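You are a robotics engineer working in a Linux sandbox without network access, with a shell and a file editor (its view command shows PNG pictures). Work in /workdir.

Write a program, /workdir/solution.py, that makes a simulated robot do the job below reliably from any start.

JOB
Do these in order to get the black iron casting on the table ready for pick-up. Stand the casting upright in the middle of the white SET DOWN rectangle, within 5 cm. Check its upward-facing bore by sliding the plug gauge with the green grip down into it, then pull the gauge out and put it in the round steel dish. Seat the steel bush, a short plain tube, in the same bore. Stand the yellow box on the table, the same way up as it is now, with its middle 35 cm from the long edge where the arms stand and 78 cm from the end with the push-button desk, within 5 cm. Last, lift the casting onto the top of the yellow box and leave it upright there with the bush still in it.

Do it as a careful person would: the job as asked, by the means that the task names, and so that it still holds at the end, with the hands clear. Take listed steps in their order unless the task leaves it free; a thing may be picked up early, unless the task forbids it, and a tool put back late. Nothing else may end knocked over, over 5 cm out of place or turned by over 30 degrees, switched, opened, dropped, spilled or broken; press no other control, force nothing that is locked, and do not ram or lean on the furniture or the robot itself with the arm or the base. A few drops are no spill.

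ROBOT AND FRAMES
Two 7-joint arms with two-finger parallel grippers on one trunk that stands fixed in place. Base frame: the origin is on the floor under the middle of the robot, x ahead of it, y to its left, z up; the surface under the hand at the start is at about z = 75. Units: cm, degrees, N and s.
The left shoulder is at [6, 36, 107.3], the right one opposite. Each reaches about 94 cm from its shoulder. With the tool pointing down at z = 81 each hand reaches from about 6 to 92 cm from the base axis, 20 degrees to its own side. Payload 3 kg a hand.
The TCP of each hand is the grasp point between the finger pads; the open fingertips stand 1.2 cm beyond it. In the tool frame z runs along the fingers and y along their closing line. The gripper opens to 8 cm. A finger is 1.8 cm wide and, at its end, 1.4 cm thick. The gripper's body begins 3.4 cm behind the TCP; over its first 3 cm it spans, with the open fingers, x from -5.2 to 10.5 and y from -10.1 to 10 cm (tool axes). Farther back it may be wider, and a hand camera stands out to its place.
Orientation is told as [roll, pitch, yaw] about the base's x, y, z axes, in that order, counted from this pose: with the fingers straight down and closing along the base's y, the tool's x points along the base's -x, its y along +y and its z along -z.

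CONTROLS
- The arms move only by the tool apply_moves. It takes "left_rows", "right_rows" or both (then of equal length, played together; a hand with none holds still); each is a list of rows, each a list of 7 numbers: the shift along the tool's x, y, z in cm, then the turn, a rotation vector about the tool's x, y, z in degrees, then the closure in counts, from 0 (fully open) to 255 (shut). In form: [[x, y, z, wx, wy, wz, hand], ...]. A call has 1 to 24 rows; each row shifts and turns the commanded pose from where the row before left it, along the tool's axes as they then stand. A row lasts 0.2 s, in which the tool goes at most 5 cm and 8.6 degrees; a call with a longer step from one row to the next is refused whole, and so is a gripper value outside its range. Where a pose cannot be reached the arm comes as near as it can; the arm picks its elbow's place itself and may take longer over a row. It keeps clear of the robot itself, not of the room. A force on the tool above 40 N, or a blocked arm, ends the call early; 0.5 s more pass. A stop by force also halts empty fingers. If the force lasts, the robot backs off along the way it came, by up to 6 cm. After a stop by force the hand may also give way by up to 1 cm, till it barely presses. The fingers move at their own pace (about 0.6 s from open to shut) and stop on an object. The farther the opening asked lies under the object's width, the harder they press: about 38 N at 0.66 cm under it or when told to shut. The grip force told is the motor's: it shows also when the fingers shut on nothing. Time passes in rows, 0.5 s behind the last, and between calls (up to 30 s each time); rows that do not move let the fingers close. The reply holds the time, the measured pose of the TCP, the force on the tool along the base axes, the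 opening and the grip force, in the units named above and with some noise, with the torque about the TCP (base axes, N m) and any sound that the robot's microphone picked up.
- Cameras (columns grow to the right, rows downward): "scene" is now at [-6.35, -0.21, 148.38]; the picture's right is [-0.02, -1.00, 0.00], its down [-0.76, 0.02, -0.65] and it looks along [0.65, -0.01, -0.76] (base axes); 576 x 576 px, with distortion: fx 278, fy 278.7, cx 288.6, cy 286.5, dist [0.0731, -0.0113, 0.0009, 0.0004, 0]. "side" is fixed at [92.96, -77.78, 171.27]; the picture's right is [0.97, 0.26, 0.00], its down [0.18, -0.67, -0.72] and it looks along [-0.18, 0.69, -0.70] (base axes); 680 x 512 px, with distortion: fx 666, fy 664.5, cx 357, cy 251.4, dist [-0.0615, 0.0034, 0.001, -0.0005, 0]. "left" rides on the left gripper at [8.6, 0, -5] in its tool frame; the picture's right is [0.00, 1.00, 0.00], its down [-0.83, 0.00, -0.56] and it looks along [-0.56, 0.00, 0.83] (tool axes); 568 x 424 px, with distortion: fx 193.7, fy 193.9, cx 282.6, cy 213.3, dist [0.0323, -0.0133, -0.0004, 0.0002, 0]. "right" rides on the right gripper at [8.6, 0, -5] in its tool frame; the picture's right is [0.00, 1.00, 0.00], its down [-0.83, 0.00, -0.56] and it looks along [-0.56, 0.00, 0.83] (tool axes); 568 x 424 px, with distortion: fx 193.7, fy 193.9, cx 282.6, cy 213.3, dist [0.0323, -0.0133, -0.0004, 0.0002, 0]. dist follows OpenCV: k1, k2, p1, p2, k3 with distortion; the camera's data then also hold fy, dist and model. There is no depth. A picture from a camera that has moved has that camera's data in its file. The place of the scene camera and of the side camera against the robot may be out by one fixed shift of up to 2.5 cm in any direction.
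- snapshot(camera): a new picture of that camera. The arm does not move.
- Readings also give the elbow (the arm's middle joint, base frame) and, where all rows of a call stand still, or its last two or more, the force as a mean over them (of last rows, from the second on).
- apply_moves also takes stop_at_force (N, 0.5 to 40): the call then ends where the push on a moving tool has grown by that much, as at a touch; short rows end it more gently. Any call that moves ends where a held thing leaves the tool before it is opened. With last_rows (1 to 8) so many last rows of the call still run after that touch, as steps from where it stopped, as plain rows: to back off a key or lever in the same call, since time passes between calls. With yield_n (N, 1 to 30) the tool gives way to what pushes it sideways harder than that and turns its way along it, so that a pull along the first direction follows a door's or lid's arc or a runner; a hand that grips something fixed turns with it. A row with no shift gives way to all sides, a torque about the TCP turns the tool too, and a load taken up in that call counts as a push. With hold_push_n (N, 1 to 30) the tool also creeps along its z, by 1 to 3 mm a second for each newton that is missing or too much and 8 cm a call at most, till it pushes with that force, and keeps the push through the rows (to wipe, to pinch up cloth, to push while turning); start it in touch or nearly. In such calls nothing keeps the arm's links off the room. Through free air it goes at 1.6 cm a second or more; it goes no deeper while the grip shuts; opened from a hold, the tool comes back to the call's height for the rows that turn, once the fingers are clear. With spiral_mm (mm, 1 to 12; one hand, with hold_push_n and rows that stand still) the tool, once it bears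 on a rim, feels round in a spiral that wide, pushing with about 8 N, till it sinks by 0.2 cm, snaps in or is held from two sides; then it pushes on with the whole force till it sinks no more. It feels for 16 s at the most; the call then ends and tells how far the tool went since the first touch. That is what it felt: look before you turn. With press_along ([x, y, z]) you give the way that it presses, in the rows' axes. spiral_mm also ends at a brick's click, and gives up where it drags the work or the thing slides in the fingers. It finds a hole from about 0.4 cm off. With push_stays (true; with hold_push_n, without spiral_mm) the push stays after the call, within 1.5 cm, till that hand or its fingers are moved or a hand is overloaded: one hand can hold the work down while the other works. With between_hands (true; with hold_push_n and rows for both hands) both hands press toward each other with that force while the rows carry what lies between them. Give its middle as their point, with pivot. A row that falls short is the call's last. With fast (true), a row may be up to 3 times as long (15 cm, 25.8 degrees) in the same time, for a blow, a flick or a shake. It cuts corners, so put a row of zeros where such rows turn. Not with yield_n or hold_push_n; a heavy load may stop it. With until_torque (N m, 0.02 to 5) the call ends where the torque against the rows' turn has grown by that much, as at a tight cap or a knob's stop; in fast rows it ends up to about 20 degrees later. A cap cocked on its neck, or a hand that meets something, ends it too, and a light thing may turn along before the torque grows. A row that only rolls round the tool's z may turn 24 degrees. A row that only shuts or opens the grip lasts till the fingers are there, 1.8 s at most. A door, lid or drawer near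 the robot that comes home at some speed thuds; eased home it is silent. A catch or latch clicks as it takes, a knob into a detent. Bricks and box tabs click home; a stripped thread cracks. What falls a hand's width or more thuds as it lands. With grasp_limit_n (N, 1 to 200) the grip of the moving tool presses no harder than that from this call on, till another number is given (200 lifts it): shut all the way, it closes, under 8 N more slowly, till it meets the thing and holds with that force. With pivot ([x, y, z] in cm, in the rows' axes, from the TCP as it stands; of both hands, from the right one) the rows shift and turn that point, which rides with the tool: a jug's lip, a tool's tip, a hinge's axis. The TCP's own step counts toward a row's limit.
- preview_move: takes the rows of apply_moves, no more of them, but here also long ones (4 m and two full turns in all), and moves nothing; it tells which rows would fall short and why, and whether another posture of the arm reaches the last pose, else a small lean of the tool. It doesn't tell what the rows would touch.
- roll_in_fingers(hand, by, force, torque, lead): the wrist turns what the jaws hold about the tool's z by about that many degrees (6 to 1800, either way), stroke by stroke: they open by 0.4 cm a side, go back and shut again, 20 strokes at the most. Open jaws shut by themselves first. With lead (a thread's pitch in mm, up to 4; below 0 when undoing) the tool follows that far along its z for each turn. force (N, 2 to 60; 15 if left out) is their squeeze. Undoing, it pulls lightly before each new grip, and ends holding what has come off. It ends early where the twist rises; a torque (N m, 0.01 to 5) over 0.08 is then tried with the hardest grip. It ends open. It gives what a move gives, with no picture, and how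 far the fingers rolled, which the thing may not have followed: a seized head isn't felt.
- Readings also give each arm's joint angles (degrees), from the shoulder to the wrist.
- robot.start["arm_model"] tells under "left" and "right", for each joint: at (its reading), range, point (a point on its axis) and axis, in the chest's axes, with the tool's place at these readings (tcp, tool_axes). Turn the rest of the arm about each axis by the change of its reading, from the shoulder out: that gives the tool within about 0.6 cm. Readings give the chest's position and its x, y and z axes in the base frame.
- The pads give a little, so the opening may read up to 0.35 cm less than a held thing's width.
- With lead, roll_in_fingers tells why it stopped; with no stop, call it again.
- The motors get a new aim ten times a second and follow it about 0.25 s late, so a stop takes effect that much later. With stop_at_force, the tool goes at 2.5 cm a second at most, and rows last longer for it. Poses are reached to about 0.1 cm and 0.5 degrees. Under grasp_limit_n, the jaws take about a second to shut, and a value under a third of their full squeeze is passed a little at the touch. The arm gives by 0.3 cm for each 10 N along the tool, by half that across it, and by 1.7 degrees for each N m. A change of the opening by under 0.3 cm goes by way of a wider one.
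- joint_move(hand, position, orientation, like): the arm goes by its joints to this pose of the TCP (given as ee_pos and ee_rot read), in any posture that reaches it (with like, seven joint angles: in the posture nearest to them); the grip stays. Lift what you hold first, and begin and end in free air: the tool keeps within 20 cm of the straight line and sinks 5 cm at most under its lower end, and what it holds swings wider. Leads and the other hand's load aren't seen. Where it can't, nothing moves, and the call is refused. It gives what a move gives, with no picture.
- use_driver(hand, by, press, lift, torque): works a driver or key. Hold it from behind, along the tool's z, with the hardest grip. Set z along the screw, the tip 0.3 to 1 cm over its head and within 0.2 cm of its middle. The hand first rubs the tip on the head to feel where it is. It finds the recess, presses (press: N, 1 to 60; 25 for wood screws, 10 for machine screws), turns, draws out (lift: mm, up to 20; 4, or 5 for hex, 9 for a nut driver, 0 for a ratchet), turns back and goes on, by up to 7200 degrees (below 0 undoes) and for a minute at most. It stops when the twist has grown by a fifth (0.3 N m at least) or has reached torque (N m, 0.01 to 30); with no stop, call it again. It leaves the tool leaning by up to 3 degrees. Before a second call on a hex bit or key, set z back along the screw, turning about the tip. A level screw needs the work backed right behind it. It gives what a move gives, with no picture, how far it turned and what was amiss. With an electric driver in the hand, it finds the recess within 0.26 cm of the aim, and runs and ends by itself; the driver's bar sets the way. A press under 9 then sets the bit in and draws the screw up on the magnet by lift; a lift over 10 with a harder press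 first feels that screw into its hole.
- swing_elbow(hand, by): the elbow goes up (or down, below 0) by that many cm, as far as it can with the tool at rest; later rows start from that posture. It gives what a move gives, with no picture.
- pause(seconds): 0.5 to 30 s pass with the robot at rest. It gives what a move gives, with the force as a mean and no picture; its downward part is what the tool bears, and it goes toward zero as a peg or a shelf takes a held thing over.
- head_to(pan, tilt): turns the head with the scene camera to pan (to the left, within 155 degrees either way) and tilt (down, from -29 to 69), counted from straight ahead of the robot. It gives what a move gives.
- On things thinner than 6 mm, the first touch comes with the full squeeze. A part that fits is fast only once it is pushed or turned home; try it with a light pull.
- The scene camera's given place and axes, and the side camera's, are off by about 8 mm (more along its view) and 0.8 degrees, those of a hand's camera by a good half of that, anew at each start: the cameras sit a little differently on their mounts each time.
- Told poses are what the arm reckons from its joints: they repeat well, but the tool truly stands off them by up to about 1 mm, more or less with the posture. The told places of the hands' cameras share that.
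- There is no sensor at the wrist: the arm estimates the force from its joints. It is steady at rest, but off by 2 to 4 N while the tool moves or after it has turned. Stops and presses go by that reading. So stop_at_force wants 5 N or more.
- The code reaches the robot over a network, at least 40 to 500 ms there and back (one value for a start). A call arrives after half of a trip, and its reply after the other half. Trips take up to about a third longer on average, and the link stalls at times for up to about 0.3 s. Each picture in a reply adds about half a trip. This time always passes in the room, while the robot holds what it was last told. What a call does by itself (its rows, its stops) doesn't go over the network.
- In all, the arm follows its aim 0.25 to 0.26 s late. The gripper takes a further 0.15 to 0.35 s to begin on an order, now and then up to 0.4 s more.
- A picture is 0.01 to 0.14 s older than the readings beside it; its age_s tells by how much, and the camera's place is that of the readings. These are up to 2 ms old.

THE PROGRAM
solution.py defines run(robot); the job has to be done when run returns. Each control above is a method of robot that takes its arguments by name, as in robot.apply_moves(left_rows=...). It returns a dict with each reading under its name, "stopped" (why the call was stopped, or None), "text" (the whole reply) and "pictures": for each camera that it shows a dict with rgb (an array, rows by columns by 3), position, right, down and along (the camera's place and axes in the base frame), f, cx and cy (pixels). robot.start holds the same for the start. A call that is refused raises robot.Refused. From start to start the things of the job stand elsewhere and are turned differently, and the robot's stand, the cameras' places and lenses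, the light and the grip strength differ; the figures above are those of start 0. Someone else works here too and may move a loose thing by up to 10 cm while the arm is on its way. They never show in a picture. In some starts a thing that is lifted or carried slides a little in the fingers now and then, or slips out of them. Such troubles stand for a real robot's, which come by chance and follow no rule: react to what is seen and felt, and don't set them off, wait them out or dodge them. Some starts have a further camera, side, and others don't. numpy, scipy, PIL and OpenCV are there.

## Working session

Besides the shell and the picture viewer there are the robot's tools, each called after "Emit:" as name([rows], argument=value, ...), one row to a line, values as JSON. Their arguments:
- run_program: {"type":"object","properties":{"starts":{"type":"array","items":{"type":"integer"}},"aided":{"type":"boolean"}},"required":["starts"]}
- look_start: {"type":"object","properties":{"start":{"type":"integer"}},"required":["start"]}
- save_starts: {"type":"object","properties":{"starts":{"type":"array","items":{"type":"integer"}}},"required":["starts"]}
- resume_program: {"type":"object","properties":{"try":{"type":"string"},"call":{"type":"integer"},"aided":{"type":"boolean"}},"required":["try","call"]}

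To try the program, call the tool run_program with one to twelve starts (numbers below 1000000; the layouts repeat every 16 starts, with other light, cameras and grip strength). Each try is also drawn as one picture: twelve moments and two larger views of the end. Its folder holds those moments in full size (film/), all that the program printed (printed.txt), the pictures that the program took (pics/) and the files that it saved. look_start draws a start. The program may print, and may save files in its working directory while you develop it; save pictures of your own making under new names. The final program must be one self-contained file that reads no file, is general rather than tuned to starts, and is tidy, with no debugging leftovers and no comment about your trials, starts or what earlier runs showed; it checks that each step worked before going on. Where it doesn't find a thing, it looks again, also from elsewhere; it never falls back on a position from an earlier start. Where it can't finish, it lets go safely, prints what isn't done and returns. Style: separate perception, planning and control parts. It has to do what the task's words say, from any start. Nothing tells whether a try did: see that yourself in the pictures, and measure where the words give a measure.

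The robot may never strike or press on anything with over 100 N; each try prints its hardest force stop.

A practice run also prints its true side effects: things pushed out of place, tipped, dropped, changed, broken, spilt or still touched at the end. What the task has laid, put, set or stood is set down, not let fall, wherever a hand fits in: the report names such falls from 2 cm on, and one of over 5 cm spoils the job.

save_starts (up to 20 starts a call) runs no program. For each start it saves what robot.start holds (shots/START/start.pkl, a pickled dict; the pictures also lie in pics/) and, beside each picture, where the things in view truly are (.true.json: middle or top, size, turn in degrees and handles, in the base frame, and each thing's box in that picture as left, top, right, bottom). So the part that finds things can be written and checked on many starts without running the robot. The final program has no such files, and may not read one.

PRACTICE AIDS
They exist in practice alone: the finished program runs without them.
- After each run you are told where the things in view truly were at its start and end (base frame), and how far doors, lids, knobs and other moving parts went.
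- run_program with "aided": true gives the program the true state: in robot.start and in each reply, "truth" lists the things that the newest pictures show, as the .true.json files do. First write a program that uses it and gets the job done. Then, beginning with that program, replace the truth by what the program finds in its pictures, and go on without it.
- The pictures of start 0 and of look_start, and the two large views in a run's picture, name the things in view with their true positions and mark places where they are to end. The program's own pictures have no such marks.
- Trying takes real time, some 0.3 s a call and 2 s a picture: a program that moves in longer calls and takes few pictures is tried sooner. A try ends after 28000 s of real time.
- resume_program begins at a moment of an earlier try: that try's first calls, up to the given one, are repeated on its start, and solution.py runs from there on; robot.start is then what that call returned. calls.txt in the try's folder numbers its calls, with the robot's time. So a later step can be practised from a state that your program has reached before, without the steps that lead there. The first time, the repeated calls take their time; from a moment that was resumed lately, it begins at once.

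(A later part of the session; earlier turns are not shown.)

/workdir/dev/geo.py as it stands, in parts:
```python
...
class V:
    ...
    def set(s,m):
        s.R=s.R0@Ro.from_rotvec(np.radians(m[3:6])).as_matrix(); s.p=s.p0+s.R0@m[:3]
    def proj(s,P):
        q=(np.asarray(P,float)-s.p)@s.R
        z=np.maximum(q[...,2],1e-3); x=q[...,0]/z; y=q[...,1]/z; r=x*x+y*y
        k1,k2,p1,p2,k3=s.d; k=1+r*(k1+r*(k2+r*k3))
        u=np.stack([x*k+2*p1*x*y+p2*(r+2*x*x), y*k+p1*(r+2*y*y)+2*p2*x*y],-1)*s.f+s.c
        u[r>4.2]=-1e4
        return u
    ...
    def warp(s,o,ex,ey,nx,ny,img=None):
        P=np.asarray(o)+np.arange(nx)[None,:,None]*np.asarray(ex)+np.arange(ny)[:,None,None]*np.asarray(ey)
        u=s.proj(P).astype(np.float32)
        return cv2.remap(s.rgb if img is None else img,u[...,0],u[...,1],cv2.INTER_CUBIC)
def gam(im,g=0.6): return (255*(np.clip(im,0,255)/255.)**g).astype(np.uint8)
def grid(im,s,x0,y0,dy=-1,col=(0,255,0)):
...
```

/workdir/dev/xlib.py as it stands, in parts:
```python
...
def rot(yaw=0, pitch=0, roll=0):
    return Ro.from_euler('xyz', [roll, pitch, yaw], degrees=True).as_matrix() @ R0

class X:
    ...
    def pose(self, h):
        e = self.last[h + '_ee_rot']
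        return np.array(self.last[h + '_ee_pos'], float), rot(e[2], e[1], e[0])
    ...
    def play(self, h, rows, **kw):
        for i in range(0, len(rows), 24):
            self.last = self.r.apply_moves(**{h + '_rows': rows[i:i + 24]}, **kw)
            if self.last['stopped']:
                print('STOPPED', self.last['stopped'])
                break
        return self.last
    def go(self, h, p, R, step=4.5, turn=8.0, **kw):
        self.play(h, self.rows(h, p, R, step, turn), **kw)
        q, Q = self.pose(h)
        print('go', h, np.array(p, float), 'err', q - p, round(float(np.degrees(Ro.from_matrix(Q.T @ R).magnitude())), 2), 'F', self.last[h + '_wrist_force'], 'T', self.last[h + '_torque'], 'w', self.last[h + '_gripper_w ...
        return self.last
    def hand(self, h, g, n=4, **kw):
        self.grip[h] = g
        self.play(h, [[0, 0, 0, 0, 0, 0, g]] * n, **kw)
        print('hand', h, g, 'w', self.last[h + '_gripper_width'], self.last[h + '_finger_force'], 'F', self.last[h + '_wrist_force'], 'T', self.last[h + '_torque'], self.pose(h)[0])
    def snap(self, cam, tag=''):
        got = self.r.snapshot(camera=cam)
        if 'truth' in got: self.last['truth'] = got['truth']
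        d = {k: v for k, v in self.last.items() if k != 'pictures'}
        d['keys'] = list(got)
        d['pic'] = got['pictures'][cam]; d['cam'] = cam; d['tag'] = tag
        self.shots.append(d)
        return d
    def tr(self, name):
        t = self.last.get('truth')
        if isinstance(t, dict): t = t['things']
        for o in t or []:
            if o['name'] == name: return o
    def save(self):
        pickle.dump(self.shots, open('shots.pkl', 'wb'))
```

```bash
cd /workdir; cat $(ls -d runs/* | tail -1)/printed.txt
```

```text
go left [ 45.  40. 120.] err [0.02 0.04 0.  ] 0.22 F [2.4, -0.5, -0.7] T [0.05, 0.46, 0.02] w 8.0 0.1 q [4.5, -30.8, -8.2, 129.6, -4.0, 80.8, -2.0] t 2.4 []
go right [46.9  -4.59 89.8 ] err [-0.07 -0.03  0.07] 0.32 F [0.1, -0.7, -1.1] T [0.01, 0.19, 0.03] w 3.62 0.0 q [10.5, 11.4, 26.7, 134.0, -8.6, 36.5, 96.7] t 5.2 []
go right [46.9  -4.59 81.8 ] err [0.09 0.06 0.03] 0.28 F [-1.3, -0.9, 0.3] T [0.1, -0.36, 0.16] w 3.62 0.1 q [15.2, 22.8, 20.4, 133.3, -18.2, 26.2, 103.5] t 9.2 []
rel [0, 0, 0.2] 1 {} [-1.1, -1.2, 0.2] [46.97, -4.53, 82.02] 3.62 10.3 ["right joints allow a turn about the tool's z of: [70.0, -340.0]"]
   weigh [-0.8, -1.3, 0.1] [0.06, -0.29, 0.01] [46.97, -4.53, 82.01] [0.2, -0.2, -53.0] 3.62 ([43.8, -7.3, 79.9], -53.0, 0, [75.0, 84.9])
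hand right 255 w 1.6 38.2 F [0.3, -0.9, 0.0] T [0.27, -0.05, 0.01] [46.98 -4.52 82.01]
   weigh [-0.8, -1.0, 1.9] [0.02, 0.12, 0.24] [46.98, -4.52, 82.01] [0.1, -0.2, -52.9] 1.6 ([43.8, -7.3, 79.9], -53.0, 0, [75.0, 84.9])
rel [0, 0, 4] 4 {} [-0.7, 0.0, -31.2] [46.87, -4.58, 85.03] 1.92 18.7 ["right joints allow a turn about the tool's z of: [20.0, -340.0]"]
   weigh [-0.8, 0.0, -31.5] [0.39, -0.85, 0.03] [46.93, -4.58, 85.06] [1.5, 0.0, -53.0] 1.95 ([44.2, -7.0, 81.8], -53.0, 12, [75.9, 87.8])
rel [0, 0, 4] 4 {} [-0.2, -1.8, -33.0] [47.01, -4.51, 90.02] 1.92 23.6 ["right joints allow a turn about the tool's z of: [20.0, -340.0]"]
rel [0, 0, -2] 2 {} [-0.5, -0.8, -30.6] [47.01, -4.53, 88.0] 1.95 24.8 ["right joints allow a turn about the tool's z of: [20.0, -340.0]"]
   weigh [-0.5, -0.8, -30.8] [0.49, -0.82, 0.14] [47.03, -4.54, 88.01] [0.5, 0.1, -52.9] 1.95 ([44.2, -6.9, 84.6], -53.0, 12, [78.5, 90.7])
rel [0, -8, 0] 8 {} [-0.4, 1.0, -31.7] [47.04, -12.47, 88.09] 1.95 29.4 ["right joints allow a turn about the tool's z of: [30.0, -330.0]"]
rel [0, 8, 0] 8 {} [-0.3, -2.1, -31.4] [46.98, -4.51, 88.11] 1.95 31.8 ["right joints allow a turn about the tool's z of: [20.0, -340.0]"]
   weigh [-0.7, -1.5, -31.3] [0.6, -0.92, 0.24] [46.99, -4.51, 88.13] [0.2, 0.2, -52.8] 1.95 ([44.2, -6.9, 84.7], -53.0, 11, [78.6, 90.8])
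rel [0, -8, 0] 4 {} [-1.2, 0.1, -31.6] [47.0, -12.5, 88.1] 1.95 35.9 ["right joints allow a turn about the tool's z of: [30.0, -330.0]"]
rel [0, 8, 0] 4 {} [-1.1, -0.9, -30.6] [47.05, -4.54, 88.02] 2.02 37.6 ["right joints allow a turn about the tool's z of: [20.0, -340.0]"]
   weigh [-1.1, -1.2, -31.1] [0.57, -0.9, 0.07] [46.93, -4.51, 88.04] [0.1, 0.1, -52.8] 2.02 ([44.2, -6.7, 84.4], -53.0, 13, [77.9, 90.8])
rel [0, -8, 0] 2 {} [-1.5, 0.0, -30.3] [46.96, -12.53, 88.06] 1.86 41.1 ["right joints allow a turn about the tool's z of: [30.0, -330.0]"]
STOPPED stopped in row 1 (right hand): the held thing left the tool; the commanded pose is now the measured one
rel [0, 8, 0] 2 {} [-0.6, -0.6, 0.1] [47.06, -12.22, 88.37] 0.0 42.5 ["right joints allow a turn about the tool's z of: [30.0, -330.0]", 'stopped in row 1 (right hand): the held thing left the tool; the commanded pose is now the measured one']
   weigh [-0.6, -1.0, -0.4] [0.06, -0.17, 0.11] [47.02, -12.35, 88.34] [0.6, 0.2, -52.8] 0.0 ([44.6, -12.4, 79.9], -61.0, 0, [75.0, 84.9])
rel [0, 0, 8] 2 {} [-0.5, -0.5, -0.3] [47.05, -12.34, 96.34] 0.0 46.0 ["right joints allow a turn about the tool's z of: [40.0, -290.0]"]
rel [0, 0, -8] 2 {} [-1.0, -0.5, 0.4] [47.06, -12.31, 88.32] 0.0 47.2 ["right joints allow a turn about the tool's z of: [30.0, -330.0]"]
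   weigh [-0.9, -0.7, 0.0] [-0.06, -0.39, -0.03] [47.06, -12.33, 88.32] [0.6, 0.2, -52.8] 0.0 ([44.6, -12.4, 79.9], -61.0, 0, [75.0, 84.9])
STOPPED stopped in row 14 (right hand): the force on the tool changed by as much as was asked; the commanded pose now lies on the row's line, as far along as the tool got
rel [0, 0, -7] 14 {'stop_at_force': 20} [0.0, -0.7, 1.2] [46.93, -12.42, 82.49] 0.0 53.1 ["right joints allow a turn about the tool's z of: [80.0, -340.0]", "stopped in row 14 (right hand): the force on the tool changed by as much as was asked; the commanded pose now lies on the row's line, as far along as the tool got"]
   weigh [0.2, -0.5, 0.6] [0.18, 0.26, -0.06] [46.94, -12.42, 82.49] [0.6, 0.2, -52.8] 0.0 ([44.6, -12.4, 79.9], -61.0, 0, [75.0, 84.9])
hand right 140 w 3.58 0.1 F [0.3, -0.5, 0.2] T [-0.02, 0.17, 0.04] [ 47.   -12.38  82.49]
   weigh [0.2, -0.4, 0.1] [0.09, 0.16, 0.05] [47.0, -12.38, 82.49] [0.6, 0.2, -52.8] 3.58 ([46.3, -11.6, 79.9], -54.0, 0, [75.0, 84.9])
rel [0, 0, 8] 4 {} [1.2, 0.2, 0.4] [47.0, -12.34, 90.44] 3.58 61.6 ["right joints allow a turn about the tool's z of: [30.0, -330.0]"]
go right [49.52 -9.24 88.  ] err [-0.03  0.01  0.  ] 0.22 F [1.2, 0.3, -0.2] T [0.16, 0.16, 0.12] w 3.36 0.0 q [6.1, 13.1, 24.8, 135.3, -10.3, 33.2, 92.9] t 64.0 []
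STOPPED stopped in row 2 (right hand): the force on the tool changed by as much as was asked; the commanded pose now lies on the row's line, as far along as the tool got
go right [49.52 -9.24 80.  ] err [ 0.11 -0.08  0.88] 0.14 F [-0.5, -0.6, 0.9] T [0.07, -0.1, 0.07] w 3.36 0.0 q [10.4, 23.5, 18.9, 134.0, -18.2, 24.7, 98.4] t 68.0 []
rel [0, 0, 0.2] 1 {} [-1.5, -0.3, 0.4] [49.53, -9.23, 81.1] 3.36 69.0 ["right joints allow a turn about the tool's z of: [70.0, -340.0]"]
   weigh [-1.5, -0.1, 0.7] [-0.07, 0.17, -0.07] [49.55, -9.25, 81.1] [0.0, -0.2, -53.9] 3.36 ([46.3, -11.6, 79.9], -54.0, 0, [75.0, 84.9])
hand right 255 w 1.6 38.2 F [1.8, 0.5, 0.7] T [0.04, 0.19, 0.06] [49.58 -9.24 81.1 ]
   weigh [2.2, 1.1, 0.6] [-0.3, 0.0, -0.1] [49.58, -9.24, 81.1] [0.1, 0.2, -53.9] 1.6 ([46.2, -11.7, 79.9], -54.0, 0, [75.0, 84.9])
rel [0, 0, 4] 4 {} [-0.5, -1.3, -31.1] [49.4, -9.39, 85.03] 1.98 77.5 ["right joints allow a turn about the tool's z of: [30.0, -340.0]"]
   weigh [-0.8, 0.4, -31.0] [0.48, -0.71, 0.27] [49.56, -9.24, 85.14] [0.4, 0.1, -53.9] 1.95 ([46.5, -11.5, 82.4], -54.0, 12, [76.5, 88.4])
rel [0, 0, 4] 4 {} [-0.2, -1.6, -31.9] [49.59, -9.29, 89.06] 1.95 82.3 ["right joints allow a turn about the tool's z of: [30.0, -330.0]"]
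rel [0, 0, -2] 2 {} [-0.4, 0.2, -30.4] [49.6, -9.24, 87.04] 1.95 83.5 ["right joints allow a turn about the tool's z of: [30.0, -340.0]"]
   weigh [-0.7, 0.5, -30.6] [0.33, -0.79, 0.0] [49.57, -9.25, 87.05] [-0.1, 0.2, -53.8] 1.98 ([46.5, -11.4, 83.9], -54.0, 11, [78.0, 89.8])
rel [0, -8, 0] 8 {} [-1.4, 0.5, -31.5] [49.58, -17.33, 87.02] 1.98 88.2 ["right joints allow a turn about the tool's z of: [40.0, -330.0]"]
rel [0, 8, 0] 8 {} [-0.9, 0.4, -32.1] [49.53, -9.19, 87.1] 1.98 90.6 ["right joints allow a turn about the tool's z of: [30.0, -340.0]"]
   weigh [-1.1, 0.2, -31.7] [0.29, -0.81, -0.04] [49.53, -9.22, 87.09] [-0.2, 0.2, -53.8] 1.98 ([46.5, -11.4, 83.9], -54.0, 11, [78.0, 89.8])
rel [0, -8, 0] 4 {} [6.1, 8.0, -24.5] [49.5, -17.24, 87.1] 1.92 94.4 ["right joints allow a turn about the tool's z of: [40.0, -330.0]"]
rel [0, 8, 0] 4 {} [-0.1, -0.1, -30.8] [49.49, -9.2, 87.07] 1.98 96.2 ["right joints allow a turn about the tool's z of: [30.0, -340.0]"]
   weigh [-0.1, -0.1, -31.7] [0.26, -0.55, -0.17] [49.5, -9.2, 87.06] [-0.1, 0.1, -54.0] 1.98 ([46.4, -11.1, 83.4], -54.0, 13, [77.0, 89.9])
STOPPED stopped in row 2 (right hand): the force on the tool passed its limit at 40 N (the readings are from after the stop); the commanded pose is now the measured one
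rel [0, -8, 0] 2 {} [-0.5, -0.5, 0.2] [49.78, -17.25, 88.25] 0.0 99.9 ["right joints allow a turn about the tool's z of: [40.0, -330.0]", 'stops so far: 1, the hardest at 40 N', 'stopped in row 2 (right hand): the force on the tool passed its limit at 40 N (the readings are from after the stop); the commanded pose is now the measured one']
rel [0, 8, 0] 2 {} [-1.7, -2.4, 1.9] [49.57, -9.26, 87.13] 0.0 101.1 ["right joints allow a turn about the tool's z of: [30.0, -340.0]", 'stops so far: 1, the hardest at 40 N']
   weigh [-1.4, -2.0, 1.5] [0.17, -0.03, 0.07] [49.56, -9.26, 87.11] [0.4, 0.3, -53.6] 0.0 ([46.8, -17.9, 79.9], -52.0, 0, [75.0, 84.9])
rel [0, 0, 8] 2 {} [-0.8, -0.8, -0.2] [49.55, -9.21, 95.08] 0.0 104.6 ["right joints allow a turn about the tool's z of: [30.0, -330.0]", 'stops so far: 1, the hardest at 40 N']
rel [0, 0, -8] 2 {} [-2.0, -0.5, 0.9] [49.64, -9.23, 87.11] 0.0 105.8 ["right joints allow a turn about the tool's z of: [30.0, -340.0]", 'stops so far: 1, the hardest at 40 N']
   weigh [-1.8, -0.7, 0.7] [-0.12, 0.04, -0.03] [49.63, -9.23, 87.1] [0.4, 0.3, -53.6] 0.0 ([46.8, -17.9, 79.9], -52.0, 0, [75.0, 84.9])
STOPPED stopped in row 14 (right hand): the force on the tool changed by as much as was asked; the commanded pose now lies on the row's line, as far along as the tool got
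rel [0, 0, -7] 14 {'stop_at_force': 20} [1.7, 0.2, 1.3] [49.61, -9.22, 81.36] 0.0 111.7 ["right joints allow a turn about the tool's z of: [80.0, -340.0]", 'stops so far: 1, the hardest at 40 N', "stopped in row 14 (right hand): the force on the tool changed by as much as was asked; the commanded pose now lies on the row's line, as far along as the tool got"]
   weigh [1.6, 0.2, 1.5] [0.02, -0.03, -0.05] [49.62, -9.22, 81.37] [0.2, 0.0, -53.7] 0.0 ([46.8, -17.9, 79.9], -52.0, 0, [75.0, 84.9])
hand right 150 w 3.26 0.1 F [2.6, 3.6, 0.6] T [-0.22, -0.04, 0.11] [49.69 -9.07 81.44]
   weigh [2.6, 3.7, 0.5] [-0.22, 0.0, 0.09] [49.69, -9.07, 81.44] [0.4, 0.1, -53.7] 3.26 ([46.1, -18.8, 79.9], -47.0, 0, [75.0, 84.9])
rel [0, 0, 8] 4 {} [0.2, 1.6, -0.4] [49.65, -9.28, 89.36] 3.3 120.3 ["right joints allow a turn about the tool's z of: [30.0, -330.0]", 'stops so far: 1, the hardest at 40 N']
```

```bash
cd /workdir/dev && cat > e3.py <<'EOF'

def run(robot):
    x = X(robot)
    x.go('left', [45, 40, 120], rot(0))
    h = 'right'
    # hand profile seen by the other hand's camera
    x.go('right', [50, -8, 105], rot(0))
    x.go('left', [50, 14, 112], rot(-90, -50))
    x.snap('left', 'prof0')
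    x.go('right', [50, -12, 105], rot(90))
    x.snap('left', 'prof90')
    x.go('right', [50, -12, 105], rot(-90))
    x.snap('left', 'prof-90')
    x.go('left', [45, 40, 120], rot(0))
    b = x.truth['yellow box']['centre']
    for p, R in [([b[0] - 12, b[1], 108], rot(0)), ([b[0] - 22, b[1] - 3, 100], rot(0, -15)), ([b[0] - 14, b[1] - 14, 106], rot(45, -10)), ([b[0] - 10, b[1] + 12, 106], rot(-45, -10)), ([b[0] - 6, b[1] - 10, 108], rot(90, 0)), ([b[0] - 5, b[1], 112], rot(0, 0)), ([b[0] - 25, b[1] - 8, 105], rot(20, 0))]:
        x.go(h, p, R)
        x.snap(h, 'box')
    x.go(h, [55, 0, 100], rot(0))
    x.snap(h, 'cal')
    x.go(h, [60, 0, 95], rot(90))
    x.snap(h, 'cal')
    x.go(h, [55, 10, 95], rot(-60))
    x.snap(h, 'cal')
    x.go(h, [55, 10, 95], rot(0))
    x.snap(h, 'cal')
    x.save()
EOF
cat xlib.py e3.py > ../solution.py
```

```text
(no output)
```

Emit:
run_program(starts=[7], aided=true)

```text
start 7: the program ran to its end; ended at 53 s after 31 calls; force stops 0; side effects: none; picture: runs/006_start7/film.png
truly, at the start (base frame, cm): iron casting middle [44.9, -9.5, 79.9], turned 142.0 degrees; fixture table set-down area top [56.0, 12.0, 75.0], turned -180.0 degrees; plug gauge middle [43.0, 16.0, 80.2], turned -154.0 degrees; bore top [47.9, -11.3, 76.2], turned 142.0 degrees; steel parts dish middle [37.7, 41.4, 77.1], turned -42.0 degrees; steel bush middle [61.2, -10.3, 77.6], turned -88.0 degrees; yellow box middle [68.0, -27.8, 85.8], turned 0.0 degrees; fixture table top [78.0, -2.0, 75.0], turned -180.0 degrees
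truly, at the end (base frame, cm): iron casting middle [44.9, -9.5, 79.9], turned 142.0 degrees; fixture table set-down area top [56.0, 12.0, 75.0], turned -180.0 degrees; plug gauge middle [43.0, 16.0, 80.2], turned -154.0 degrees; bore top [47.9, -11.3, 76.2], turned 142.0 degrees; steel parts dish middle [37.7, 41.4, 77.1], turned -42.0 degrees; steel bush middle [61.2, -10.3, 77.6], turned -88.0 degrees; yellow box middle [68.0, -27.8, 85.8], turned 0.0 degrees; fixture table top [78.0, -2.0, 75.0], turned -180.0 degrees; bush tray middle [77.5, 11.7, 76.1], turned -180.0 degrees; sponge middle [81.5, -0.3, 76.6]; washer middle [70.0, -13.3, 75.1], turned -180.0 degrees; spanner middle [78.5, -7.6, 75.4], turned -177.0 degrees; outer green start button middle [52.5, 43.7, 81.8], slid to -0.0 (shut 0.0, open 0.4); blue reset button middle [58.5, 43.7, 81.8], slid to -0.0 (shut 0.0, open 0.4); red emergency stop middle [65.5, 43.7, 83.6], slid to 0.0 (shut 0.0, open 0.8); marker pen middle [80.5, -12.8, 75.9], turned 176.0 degrees
truly, parts that move: outer green start button slides from 0 (shut) to 4 (open) mm: -0 at the start, -0 to -0 on the way, -0 at the end; blue reset button slides from 0 (shut) to 4 (open) mm: -0 at the start, -0 to -0 on the way, -0 at the end; red emergency stop slides from 0 (shut) to 8 (open) mm: 0 at the start, 0 to 0 on the way, 0 at the end
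arm on something outside); the commanded pose is now the measured one
go left [ 50.  14. 112.] err [-0.65  3.33  1.02] 11.92 F [-2.2, -0.6, -0.5] T [0.37, -0.07, 0.19] w 8.01 0.0 q [46.6, -26.1, -32.0, 141.3, 37.8, 49.5, -85.2] t 8.6 []
go right [ 50. -12. 105.] err [0.04 0.13 0.01] 0.22 F [-0.3, 2.5, 1.0] T [-0.07, -0.04, 0.01] w 8.01 0.1 q [13.7, -6.5, 14.7, 129.2, 2.0, 57.3, -62.6] t 12.5 []
go right [ 50. -12. 105.] err [-0.02 -0.03 -0.03] 0.22 F [1.3, -4.2, 3.3] T [0.14, 0.23, -0.08] w 8.01 0.0 q [4.0, -7.3, 24.0, 129.7, 3.5, 56.9, 115.9] t 17.8 []
go left [ 45.  40. 120.] err [0.02 0.   0.  ] 0.22 F [1.2, -1.0, 0.2] T [0.06, 0.09, -0.19] w 8.01 0.0 q [3.2, -30.6, -7.1, 129.6, -3.6, 80.8, -2.2] t 21.0 []
go right [ 56.  -27.8 108. ] err [-0.1  -0.07  0.03] 0.1 F [0.8, 0.0, 3.6] T [-0.04, 0.17, -0.01] w 8.01 0.1 q [1.8, -7.6, 7.2, 125.9, 1.1, 61.6, 8.3] t 24.0 []
go right [ 46.  -30.8 100. ] err [-0.05  0.1   0.01] 0.19 F [0.5, -2.5, 3.9] T [0.2, 0.28, 0.01] w 8.01 0.1 q [1.9, -25.9, 6.8, 161.3, 1.3, 29.5, 7.5] t 25.5 []
go right [ 54.  -41.8 106. ] err [ 0.03 -0.07 -0.02] 0.36 F [0.6, 1.4, 1.8] T [-0.05, 0.1, 0.05] w 8.01 0.0 q [9.0, -13.4, -17.6, 136.3, 5.1, 51.0, -56.3] t 27.6 []
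go right [ 58.  -15.8 106. ] err [0.   0.06 0.03] 0.55 F [2.4, -3.1, 2.1] T [0.11, 0.36, -0.09] w 8.01 0.0 q [11.1, 0.6, 12.7, 120.7, -11.7, 55.4, 75.5] t 30.7 []
go right [ 62.  -37.8 108. ] err [ 0.23  0.06 -0.09] 0.67 F [0.5, 2.8, 1.8] T [-0.09, 0.0, 0.02] w 8.01 0.0 q [0.1, 2.3, -1.9, 114.3, 0.1, 63.6, -92.5] t 34.9 []
go right [ 63.  -27.8 112. ] err [ 0.01 -0.04 -0.06] 0.25 F [2.5, -0.2, 3.1] T [-0.08, 0.31, -0.06] w 8.01 0.1 q [6.6, 3.0, 1.7, 107.6, -0.3, 69.3, 8.5] t 37.9 []
go right [ 43.  -35.8 105. ] err [-0.02  0.05  0.03] 0.3 F [1.9, -0.1, 2.7] T [0.05, 0.16, -0.03] w 8.01 0.2 q [4.6, -30.6, -4.2, 152.0, -2.2, 58.5, -17.9] t 39.8 []
go right [ 55.   0. 100.] err [ 0.09 -0.15 -0.12] 0.32 F [0.8, 0.8, 2.7] T [-0.16, 0.1, -0.02] w 8.01 0.0 q [19.3, 15.1, 18.0, 110.5, -5.9, 55.5, 40.3] t 43.2 []
go right [60.  0. 95.] err [-0.02  0.03 -0.05] 0.35 F [1.1, 3.1, 1.3] T [-0.09, 0.06, 0.04] w 8.01 0.0 q [9.1, 27.4, 27.7, 102.7, -15.0, 53.7, -47.2] t 46.3 []
go right [55. 10. 95.] err [-0.03  0.07 -0.02] 0.41 F [0.6, -3.5, 2.2] T [0.25, 0.14, -0.05] w 8.01 0.1 q [39.2, 28.6, 4.7, 96.7, -2.8, 55.0, 105.3] t 50.9 []
go right [55. 10. 95.] err [ 0.04 -0.04  0.  ] 0.51 F [0.3, 0.8, 2.4] T [-0.18, 0.03, -0.13] w 8.01 0.0 q [31.0, 29.1, 14.1, 96.9, -8.7, 55.0, 48.1] t 53.2 []
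```

```bash
cd /workdir; D=$(ls -d runs/* | tail -1); cat $D/printed.txt | cut -c1-70,140-220; python3 - $D <<'EOF'
import pickle,cv2,numpy as np,sys
S=pickle.load(open(sys.argv[1]+'/shots.pkl','rb'))
ims=[d['pic']['rgb'][:,:,::-1] for d in S[:9]]
cv2.imwrite('v/a.png',np.vstack([np.hstack(ims[3*k:3*k+3]) for k in range(3)]))
EOF
```

```text
go left [ 45.  40. 120.] err [ 0.02  0.03 -0.04] 0.17 F [0.5, -0.3, 0. 80.8, -1.3] t 2.0 []
go right [ 50.  -8. 105.] err [ 0.01 -0.06  0.1 ] 0.0 F [2.5, -1.3, 2.7.7, 31.3] t 4.7 []
STOPPED stopped in row 13 (left hand): the arm was blocked (forearm on
go left [ 50.  14. 112.] err [-0.65  3.33  1.02] 11.92 F [-2.2, -0.6, 37.8, 49.5, -85.2] t 8.6 []
go right [ 50. -12. 105.] err [0.04 0.13 0.01] 0.22 F [-0.3, 2.5, 1.0]7.3, -62.6] t 12.5 []
go right [ 50. -12. 105.] err [-0.02 -0.03 -0.03] 0.22 F [1.3, -4.2, 356.9, 115.9] t 17.8 []
go left [ 45.  40. 120.] err [0.02 0.   0.  ] 0.22 F [1.2, -1.0, 0.2] .8, -2.2] t 21.0 []
go right [ 56.  -27.8 108. ] err [-0.1  -0.07  0.03] 0.1 F [0.8, 0.0,  61.6, 8.3] t 24.0 []
go right [ 46.  -30.8 100. ] err [-0.05  0.1   0.01] 0.19 F [0.5, -2.5 29.5, 7.5] t 25.5 []
go right [ 54.  -41.8 106. ] err [ 0.03 -0.07 -0.02] 0.36 F [0.6, 1.4,1, 51.0, -56.3] t 27.6 []
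go right [ 58.  -15.8 106. ] err [0.   0.06 0.03] 0.55 F [2.4, -3.1, 2, 55.4, 75.5] t 30.7 []
go right [ 62.  -37.8 108. ] err [ 0.23  0.06 -0.09] 0.67 F [0.5, 2.8,63.6, -92.5] t 34.9 []
go right [ 63.  -27.8 112. ] err [ 0.01 -0.04 -0.06] 0.25 F [2.5, -0.23, 69.3, 8.5] t 37.9 []
go right [ 43.  -35.8 105. ] err [-0.02  0.05  0.03] 0.3 F [1.9, -0.1,.2, 58.5, -17.9] t 39.8 []
go right [ 55.   0. 100.] err [ 0.09 -0.15 -0.12] 0.32 F [0.8, 0.8, 2. 55.5, 40.3] t 43.2 []
go right [60.  0. 95.] err [-0.02  0.03 -0.05] 0.35 F [1.1, 3.1, 1.3] .7, -47.2] t 46.3 []
go right [55. 10. 95.] err [-0.03  0.07 -0.02] 0.41 F [0.6, -3.5, 2.2]0, 105.3] t 50.9 []
go right [55. 10. 95.] err [ 0.04 -0.04  0.  ] 0.51 F [0.3, 0.8, 2.4] .0, 48.1] t 53.2 []
```

View /workdir/v/a.png

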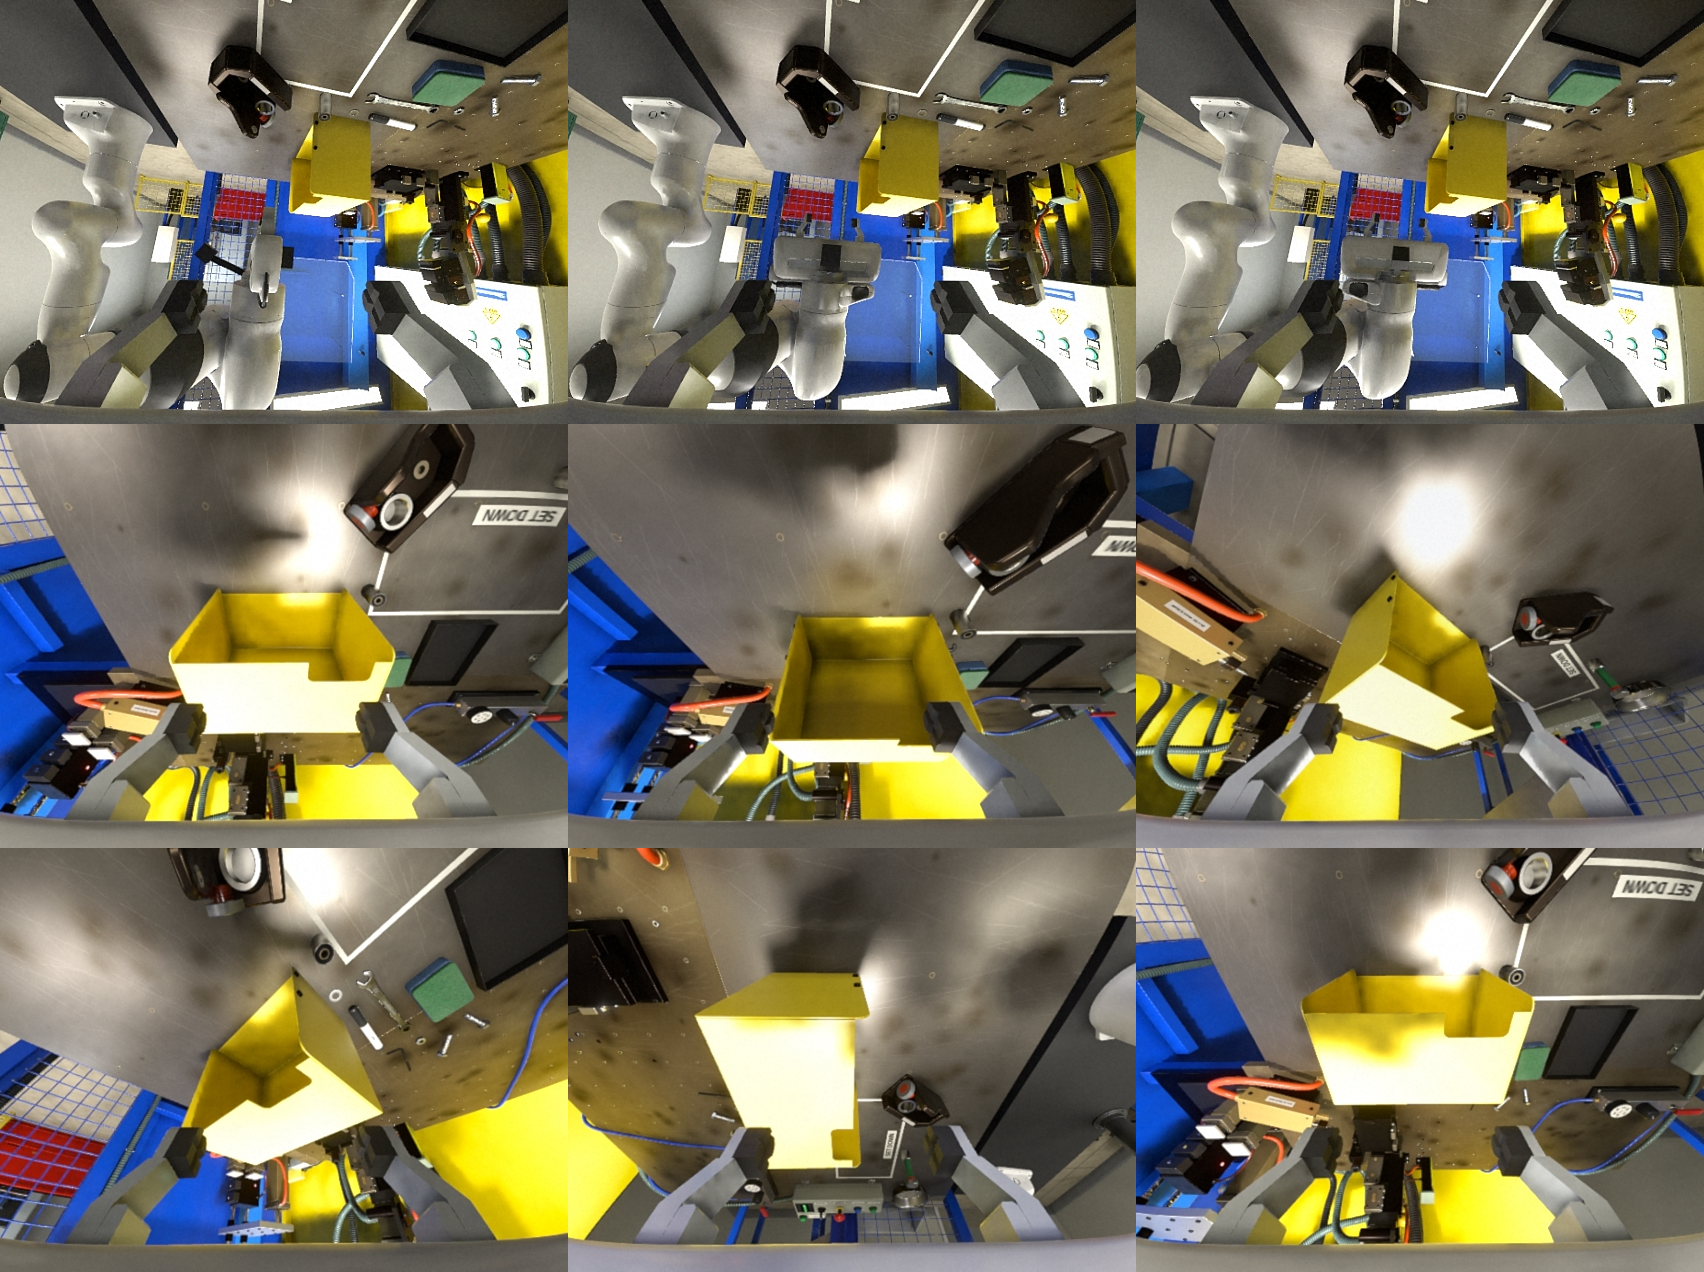

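```bash
cd /workdir/dev && cat >> geo.py <<'EOF'
from scipy.ndimage import gaussian_filter1d
def sides(x,n=24):
    cx,cy,th,a,b=x[:5]; c,s=np.cos(np.radians(th)),np.sin(np.radians(th)); ex=np.array([c,s,0]); ey=np.array([-s,c,0]); o=np.array([cx,cy,75])
    P=[];N=[];T=[]
    for sg in (-1,1):
        for t in np.linspace(-b+1.5,b-1.5,2*n): P.append(o+sg*a*ex+t*ey); N.append(ex); T.append(ey)
        for t in np.linspace(-a+1.5,a-1.5,n): P.append(o+sg*b*ey+t*ex); N.append(ey); T.append(ex)
    return np.array(P),np.array(N),np.array(T)
def ridge(v,P,N,w):
    t=np.arange(-w-1.2,w+1.21,0.05)
    u=v.proj(P[:,None]+t[None,:,None]*N[:,None]); g=map_coordinates(np.log(v.g+10),[u[...,1],u[...,0]],order=1,cval=np.nan)
    g=gaussian_filter1d(g,3,axis=1)
    k=18
    r=np.minimum(g[:,k:-k]-g[:,:-2*k],g[:,k:-k]-g[:,2*k:]); r=np.nan_to_num(r,nan=-9)
    i=r.argmax(1); sc=r.max(1)
    out=[];idx=[]
    for j in np.where(sc>0.25)[0]:
        c=i[j]+k; seg=np.exp(g[j,c-k:c+k+1]); base=np.linspace(seg[0],seg[-1],len(seg)); wv=np.maximum(seg-base-0.3*(seg-base).max(),0)
        tc=(wv*t[c-k:c+k+1]).sum()/wv.sum(); out.append(P[j]+tc*N[j]); idx.append(j)
    return np.array(idx,int), v.proj(np.array(out).reshape(-1,3))
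def calib(vs,c,verbose=True):
    x=np.array([c[0],c[1],0,10.4,20.5,0,0,0,0,0,0.])
    for w in [1.5,0.8,0.4]:
        obs=[]
        P,N,T=sides(x)
        for v in vs:
            v.set(x[5:]); obs.append(ridge(v,P,N,w))
        def res(x,per=False):
            P,N,T=sides(x); o=[]
            for v,(i,u) in zip(vs,obs):
                v.set(x[5:]); a=v.proj(P[i]); b=v.proj(P[i]+0.1*T[i])-a; b/=np.linalg.norm(b,axis=1,keepdims=True)+1e-9
                o.append((u-a)[:,0]*b[:,1]-(u-a)[:,1]*b[:,0])
            return o if per else np.concatenate(o)
        r=least_squares(res,x,loss='cauchy',f_scale=0.3); x=r.x
    if verbose: print(x,np.median(abs(r.fun)),len(r.fun),[round(float(np.median(abs(o))),2) for o in res(x,True) if len(o)])
    for v in vs: v.set(x[5:])
    return x
EOF
cat > m4.py <<'EOF'
from geo import *
S=pickle.load(open('../runs/006_start7/shots.pkl','rb'))
vs=[V(d['pic']) for d in S]
calib(vs[3:],[56,12])
s=1/20; ez=np.array([0,0,1.]); ex=np.array([1.,0,0]); ey=np.array([0,1.,0])
r1=[]
for v,d in zip(vs[:3],S):
    c=np.array(d['right_ee_pos']); r1.append(grid(gam(v.warp(c-15*ex+26*ez,ex*s,-ez*s,600,600),0.6),20,-15,26))
r2=[]
b=np.array([68,-27.8,75])
r2.append(grid(gam(vs[8].warp(b+21.6*ez-15*ey+15*ex,ey*s,-ex*s,600,600),1.5),20,-15,15))
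r2.append(grid(gam(vs[7].warp(b+26*ez-15*ex-12.4*ey,ex*s,-ez*s,600,600),1),20,-15,26))
r2.append(grid(gam(vs[6].warp(b+26*ez-15*ex+12.4*ey,ex*s,-ez*s,600,600),1),20,-15,26))
cv2.imwrite('../v/a.png',np.vstack([np.hstack(r1),np.hstack(r2)])[:,:,::-1])
EOF
python3 m4.py
```

```text
[56.07 12.05 -0.02 10.4  20.63  0.11 -0.09 -0.26  0.49  0.26  0.36] 0.10321447011929938 1046 [0.15, 0.13, 0.06, 0.35, 0.21, 0.09, 0.11, 0.09, 0.1, 0.04, 0.11]
```

View /workdir/v/a.png

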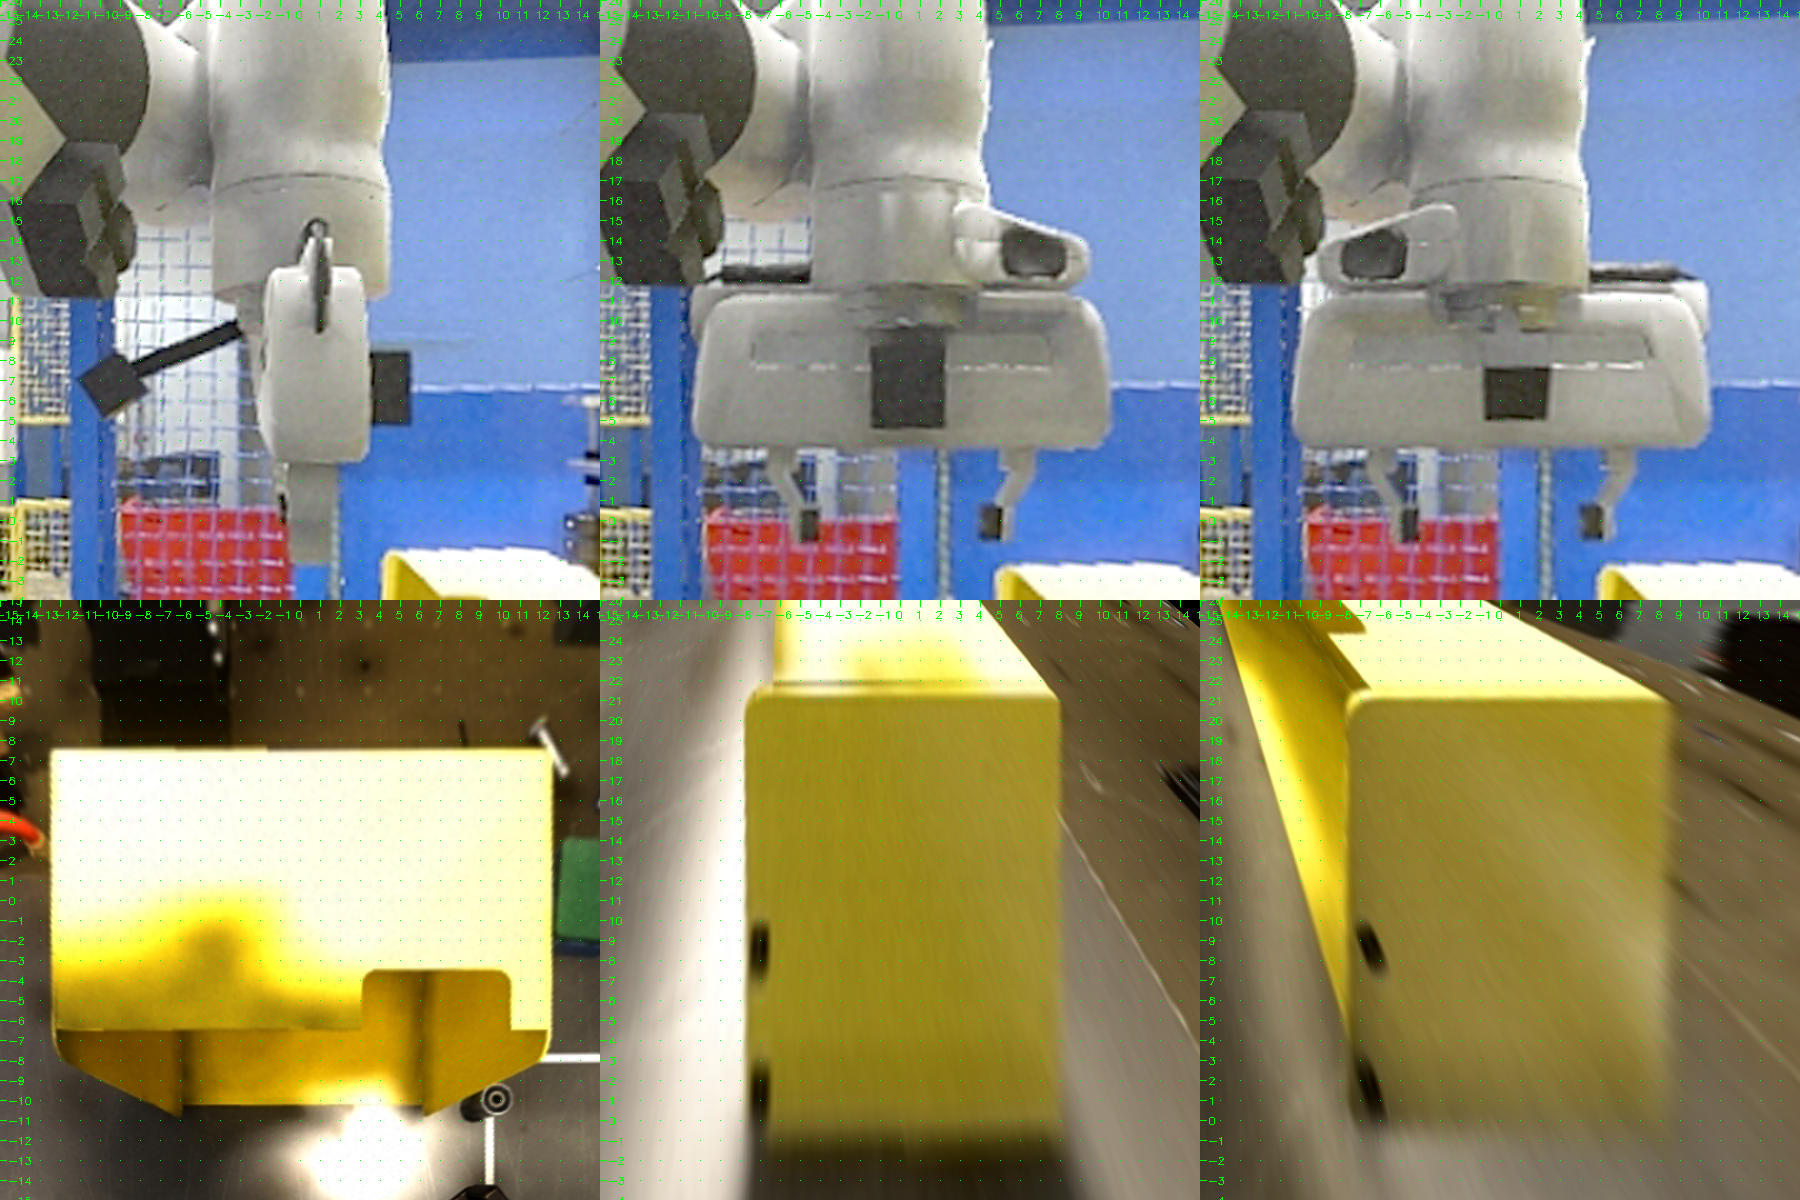

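```bash
cd /workdir/dev && cat >> xlib.py <<'EOF'

def frame(x):
    t = x.tr('iron casting'); b = x.tr('bore')
    th = np.radians(t['yaw']); ex = np.array([np.cos(th), np.sin(th), 0]); ey = np.array([-np.sin(th), np.cos(th), 0])
    return np.array([b['top'][0], b['top'][1], 75.0]), ex, ey, t['yaw']

def weigh(x, h, name='iron casting'):
    r = x.r.pause(seconds=1.0); x.last = r
    x.snap('scene'); t = x.tr(name)
    for k in ([h] if h != 'both' else ['left', 'right']):
        print('   weigh', r[k + '_wrist_force'], r[k + '_torque'], r[k + '_ee_pos'], r[k + '_ee_rot'], r[k + '_gripper_width'], r[k + '_finger_force'], t and (t['centre'], t['yaw'], t['tilt'], t['foot_top_z']))

def rel(x, h, d, n, **kw):
    q, Q = x.pose(h)
    x.play(h, [[*map(float, Q.T @ np.array(d) / n), 0, 0, 0, x.grip[h]]] * n, **kw)
    r = x.last
    extra = [l for l in r['text'].split('\n') if not l.startswith(('left', 'right', 'chest', 'head', 'clock', 'stop'))]
    print('rel', d, n, kw, r[h + '_wrist_force'], r[h + '_ee_pos'], r[h + '_gripper_width'], r['clock'], extra)
EOF
cat > e4.py <<'EOF'

def run(robot):
    x = X(robot); h = 'right'; B = 'yellow box'
    b = np.array(x.truth[B]['centre']); b[2] = 75
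    R = rot(0, -55)
    p = b + [-6.2, -12.4, 14]
    x.grip[h] = 130
    x.go(h, p - 12 * R[:, 2], R)
    x.go(h, p, R, stop_at_force=8)
    weigh(x, h, B)
    x.hand(h, 255, 6)
    weigh(x, h, B)
    rel(x, h, [0, 0, 1.0], 4); weigh(x, h, B)
    rel(x, h, [0, 0, 1.0], 4); weigh(x, h, B)
    rel(x, h, [0, 0, 2.0], 4); weigh(x, h, B)
    x.snap('side', 'a')
    rel(x, h, [0, 0, -4.0], 8); weigh(x, h, B)
    for k in range(3):
        rel(x, h, [-3, 0, 0], 6); weigh(x, h, B)
    x.snap('side', 'b')
    for k in range(2):
        rel(x, h, [0, -3, 0], 6); weigh(x, h, B)
    x.hand(h, 130, 6)
    weigh(x, h, B)
    x.save()
EOF
cat xlib.py e4.py > ../solution.py
```

```text
(no output)
```

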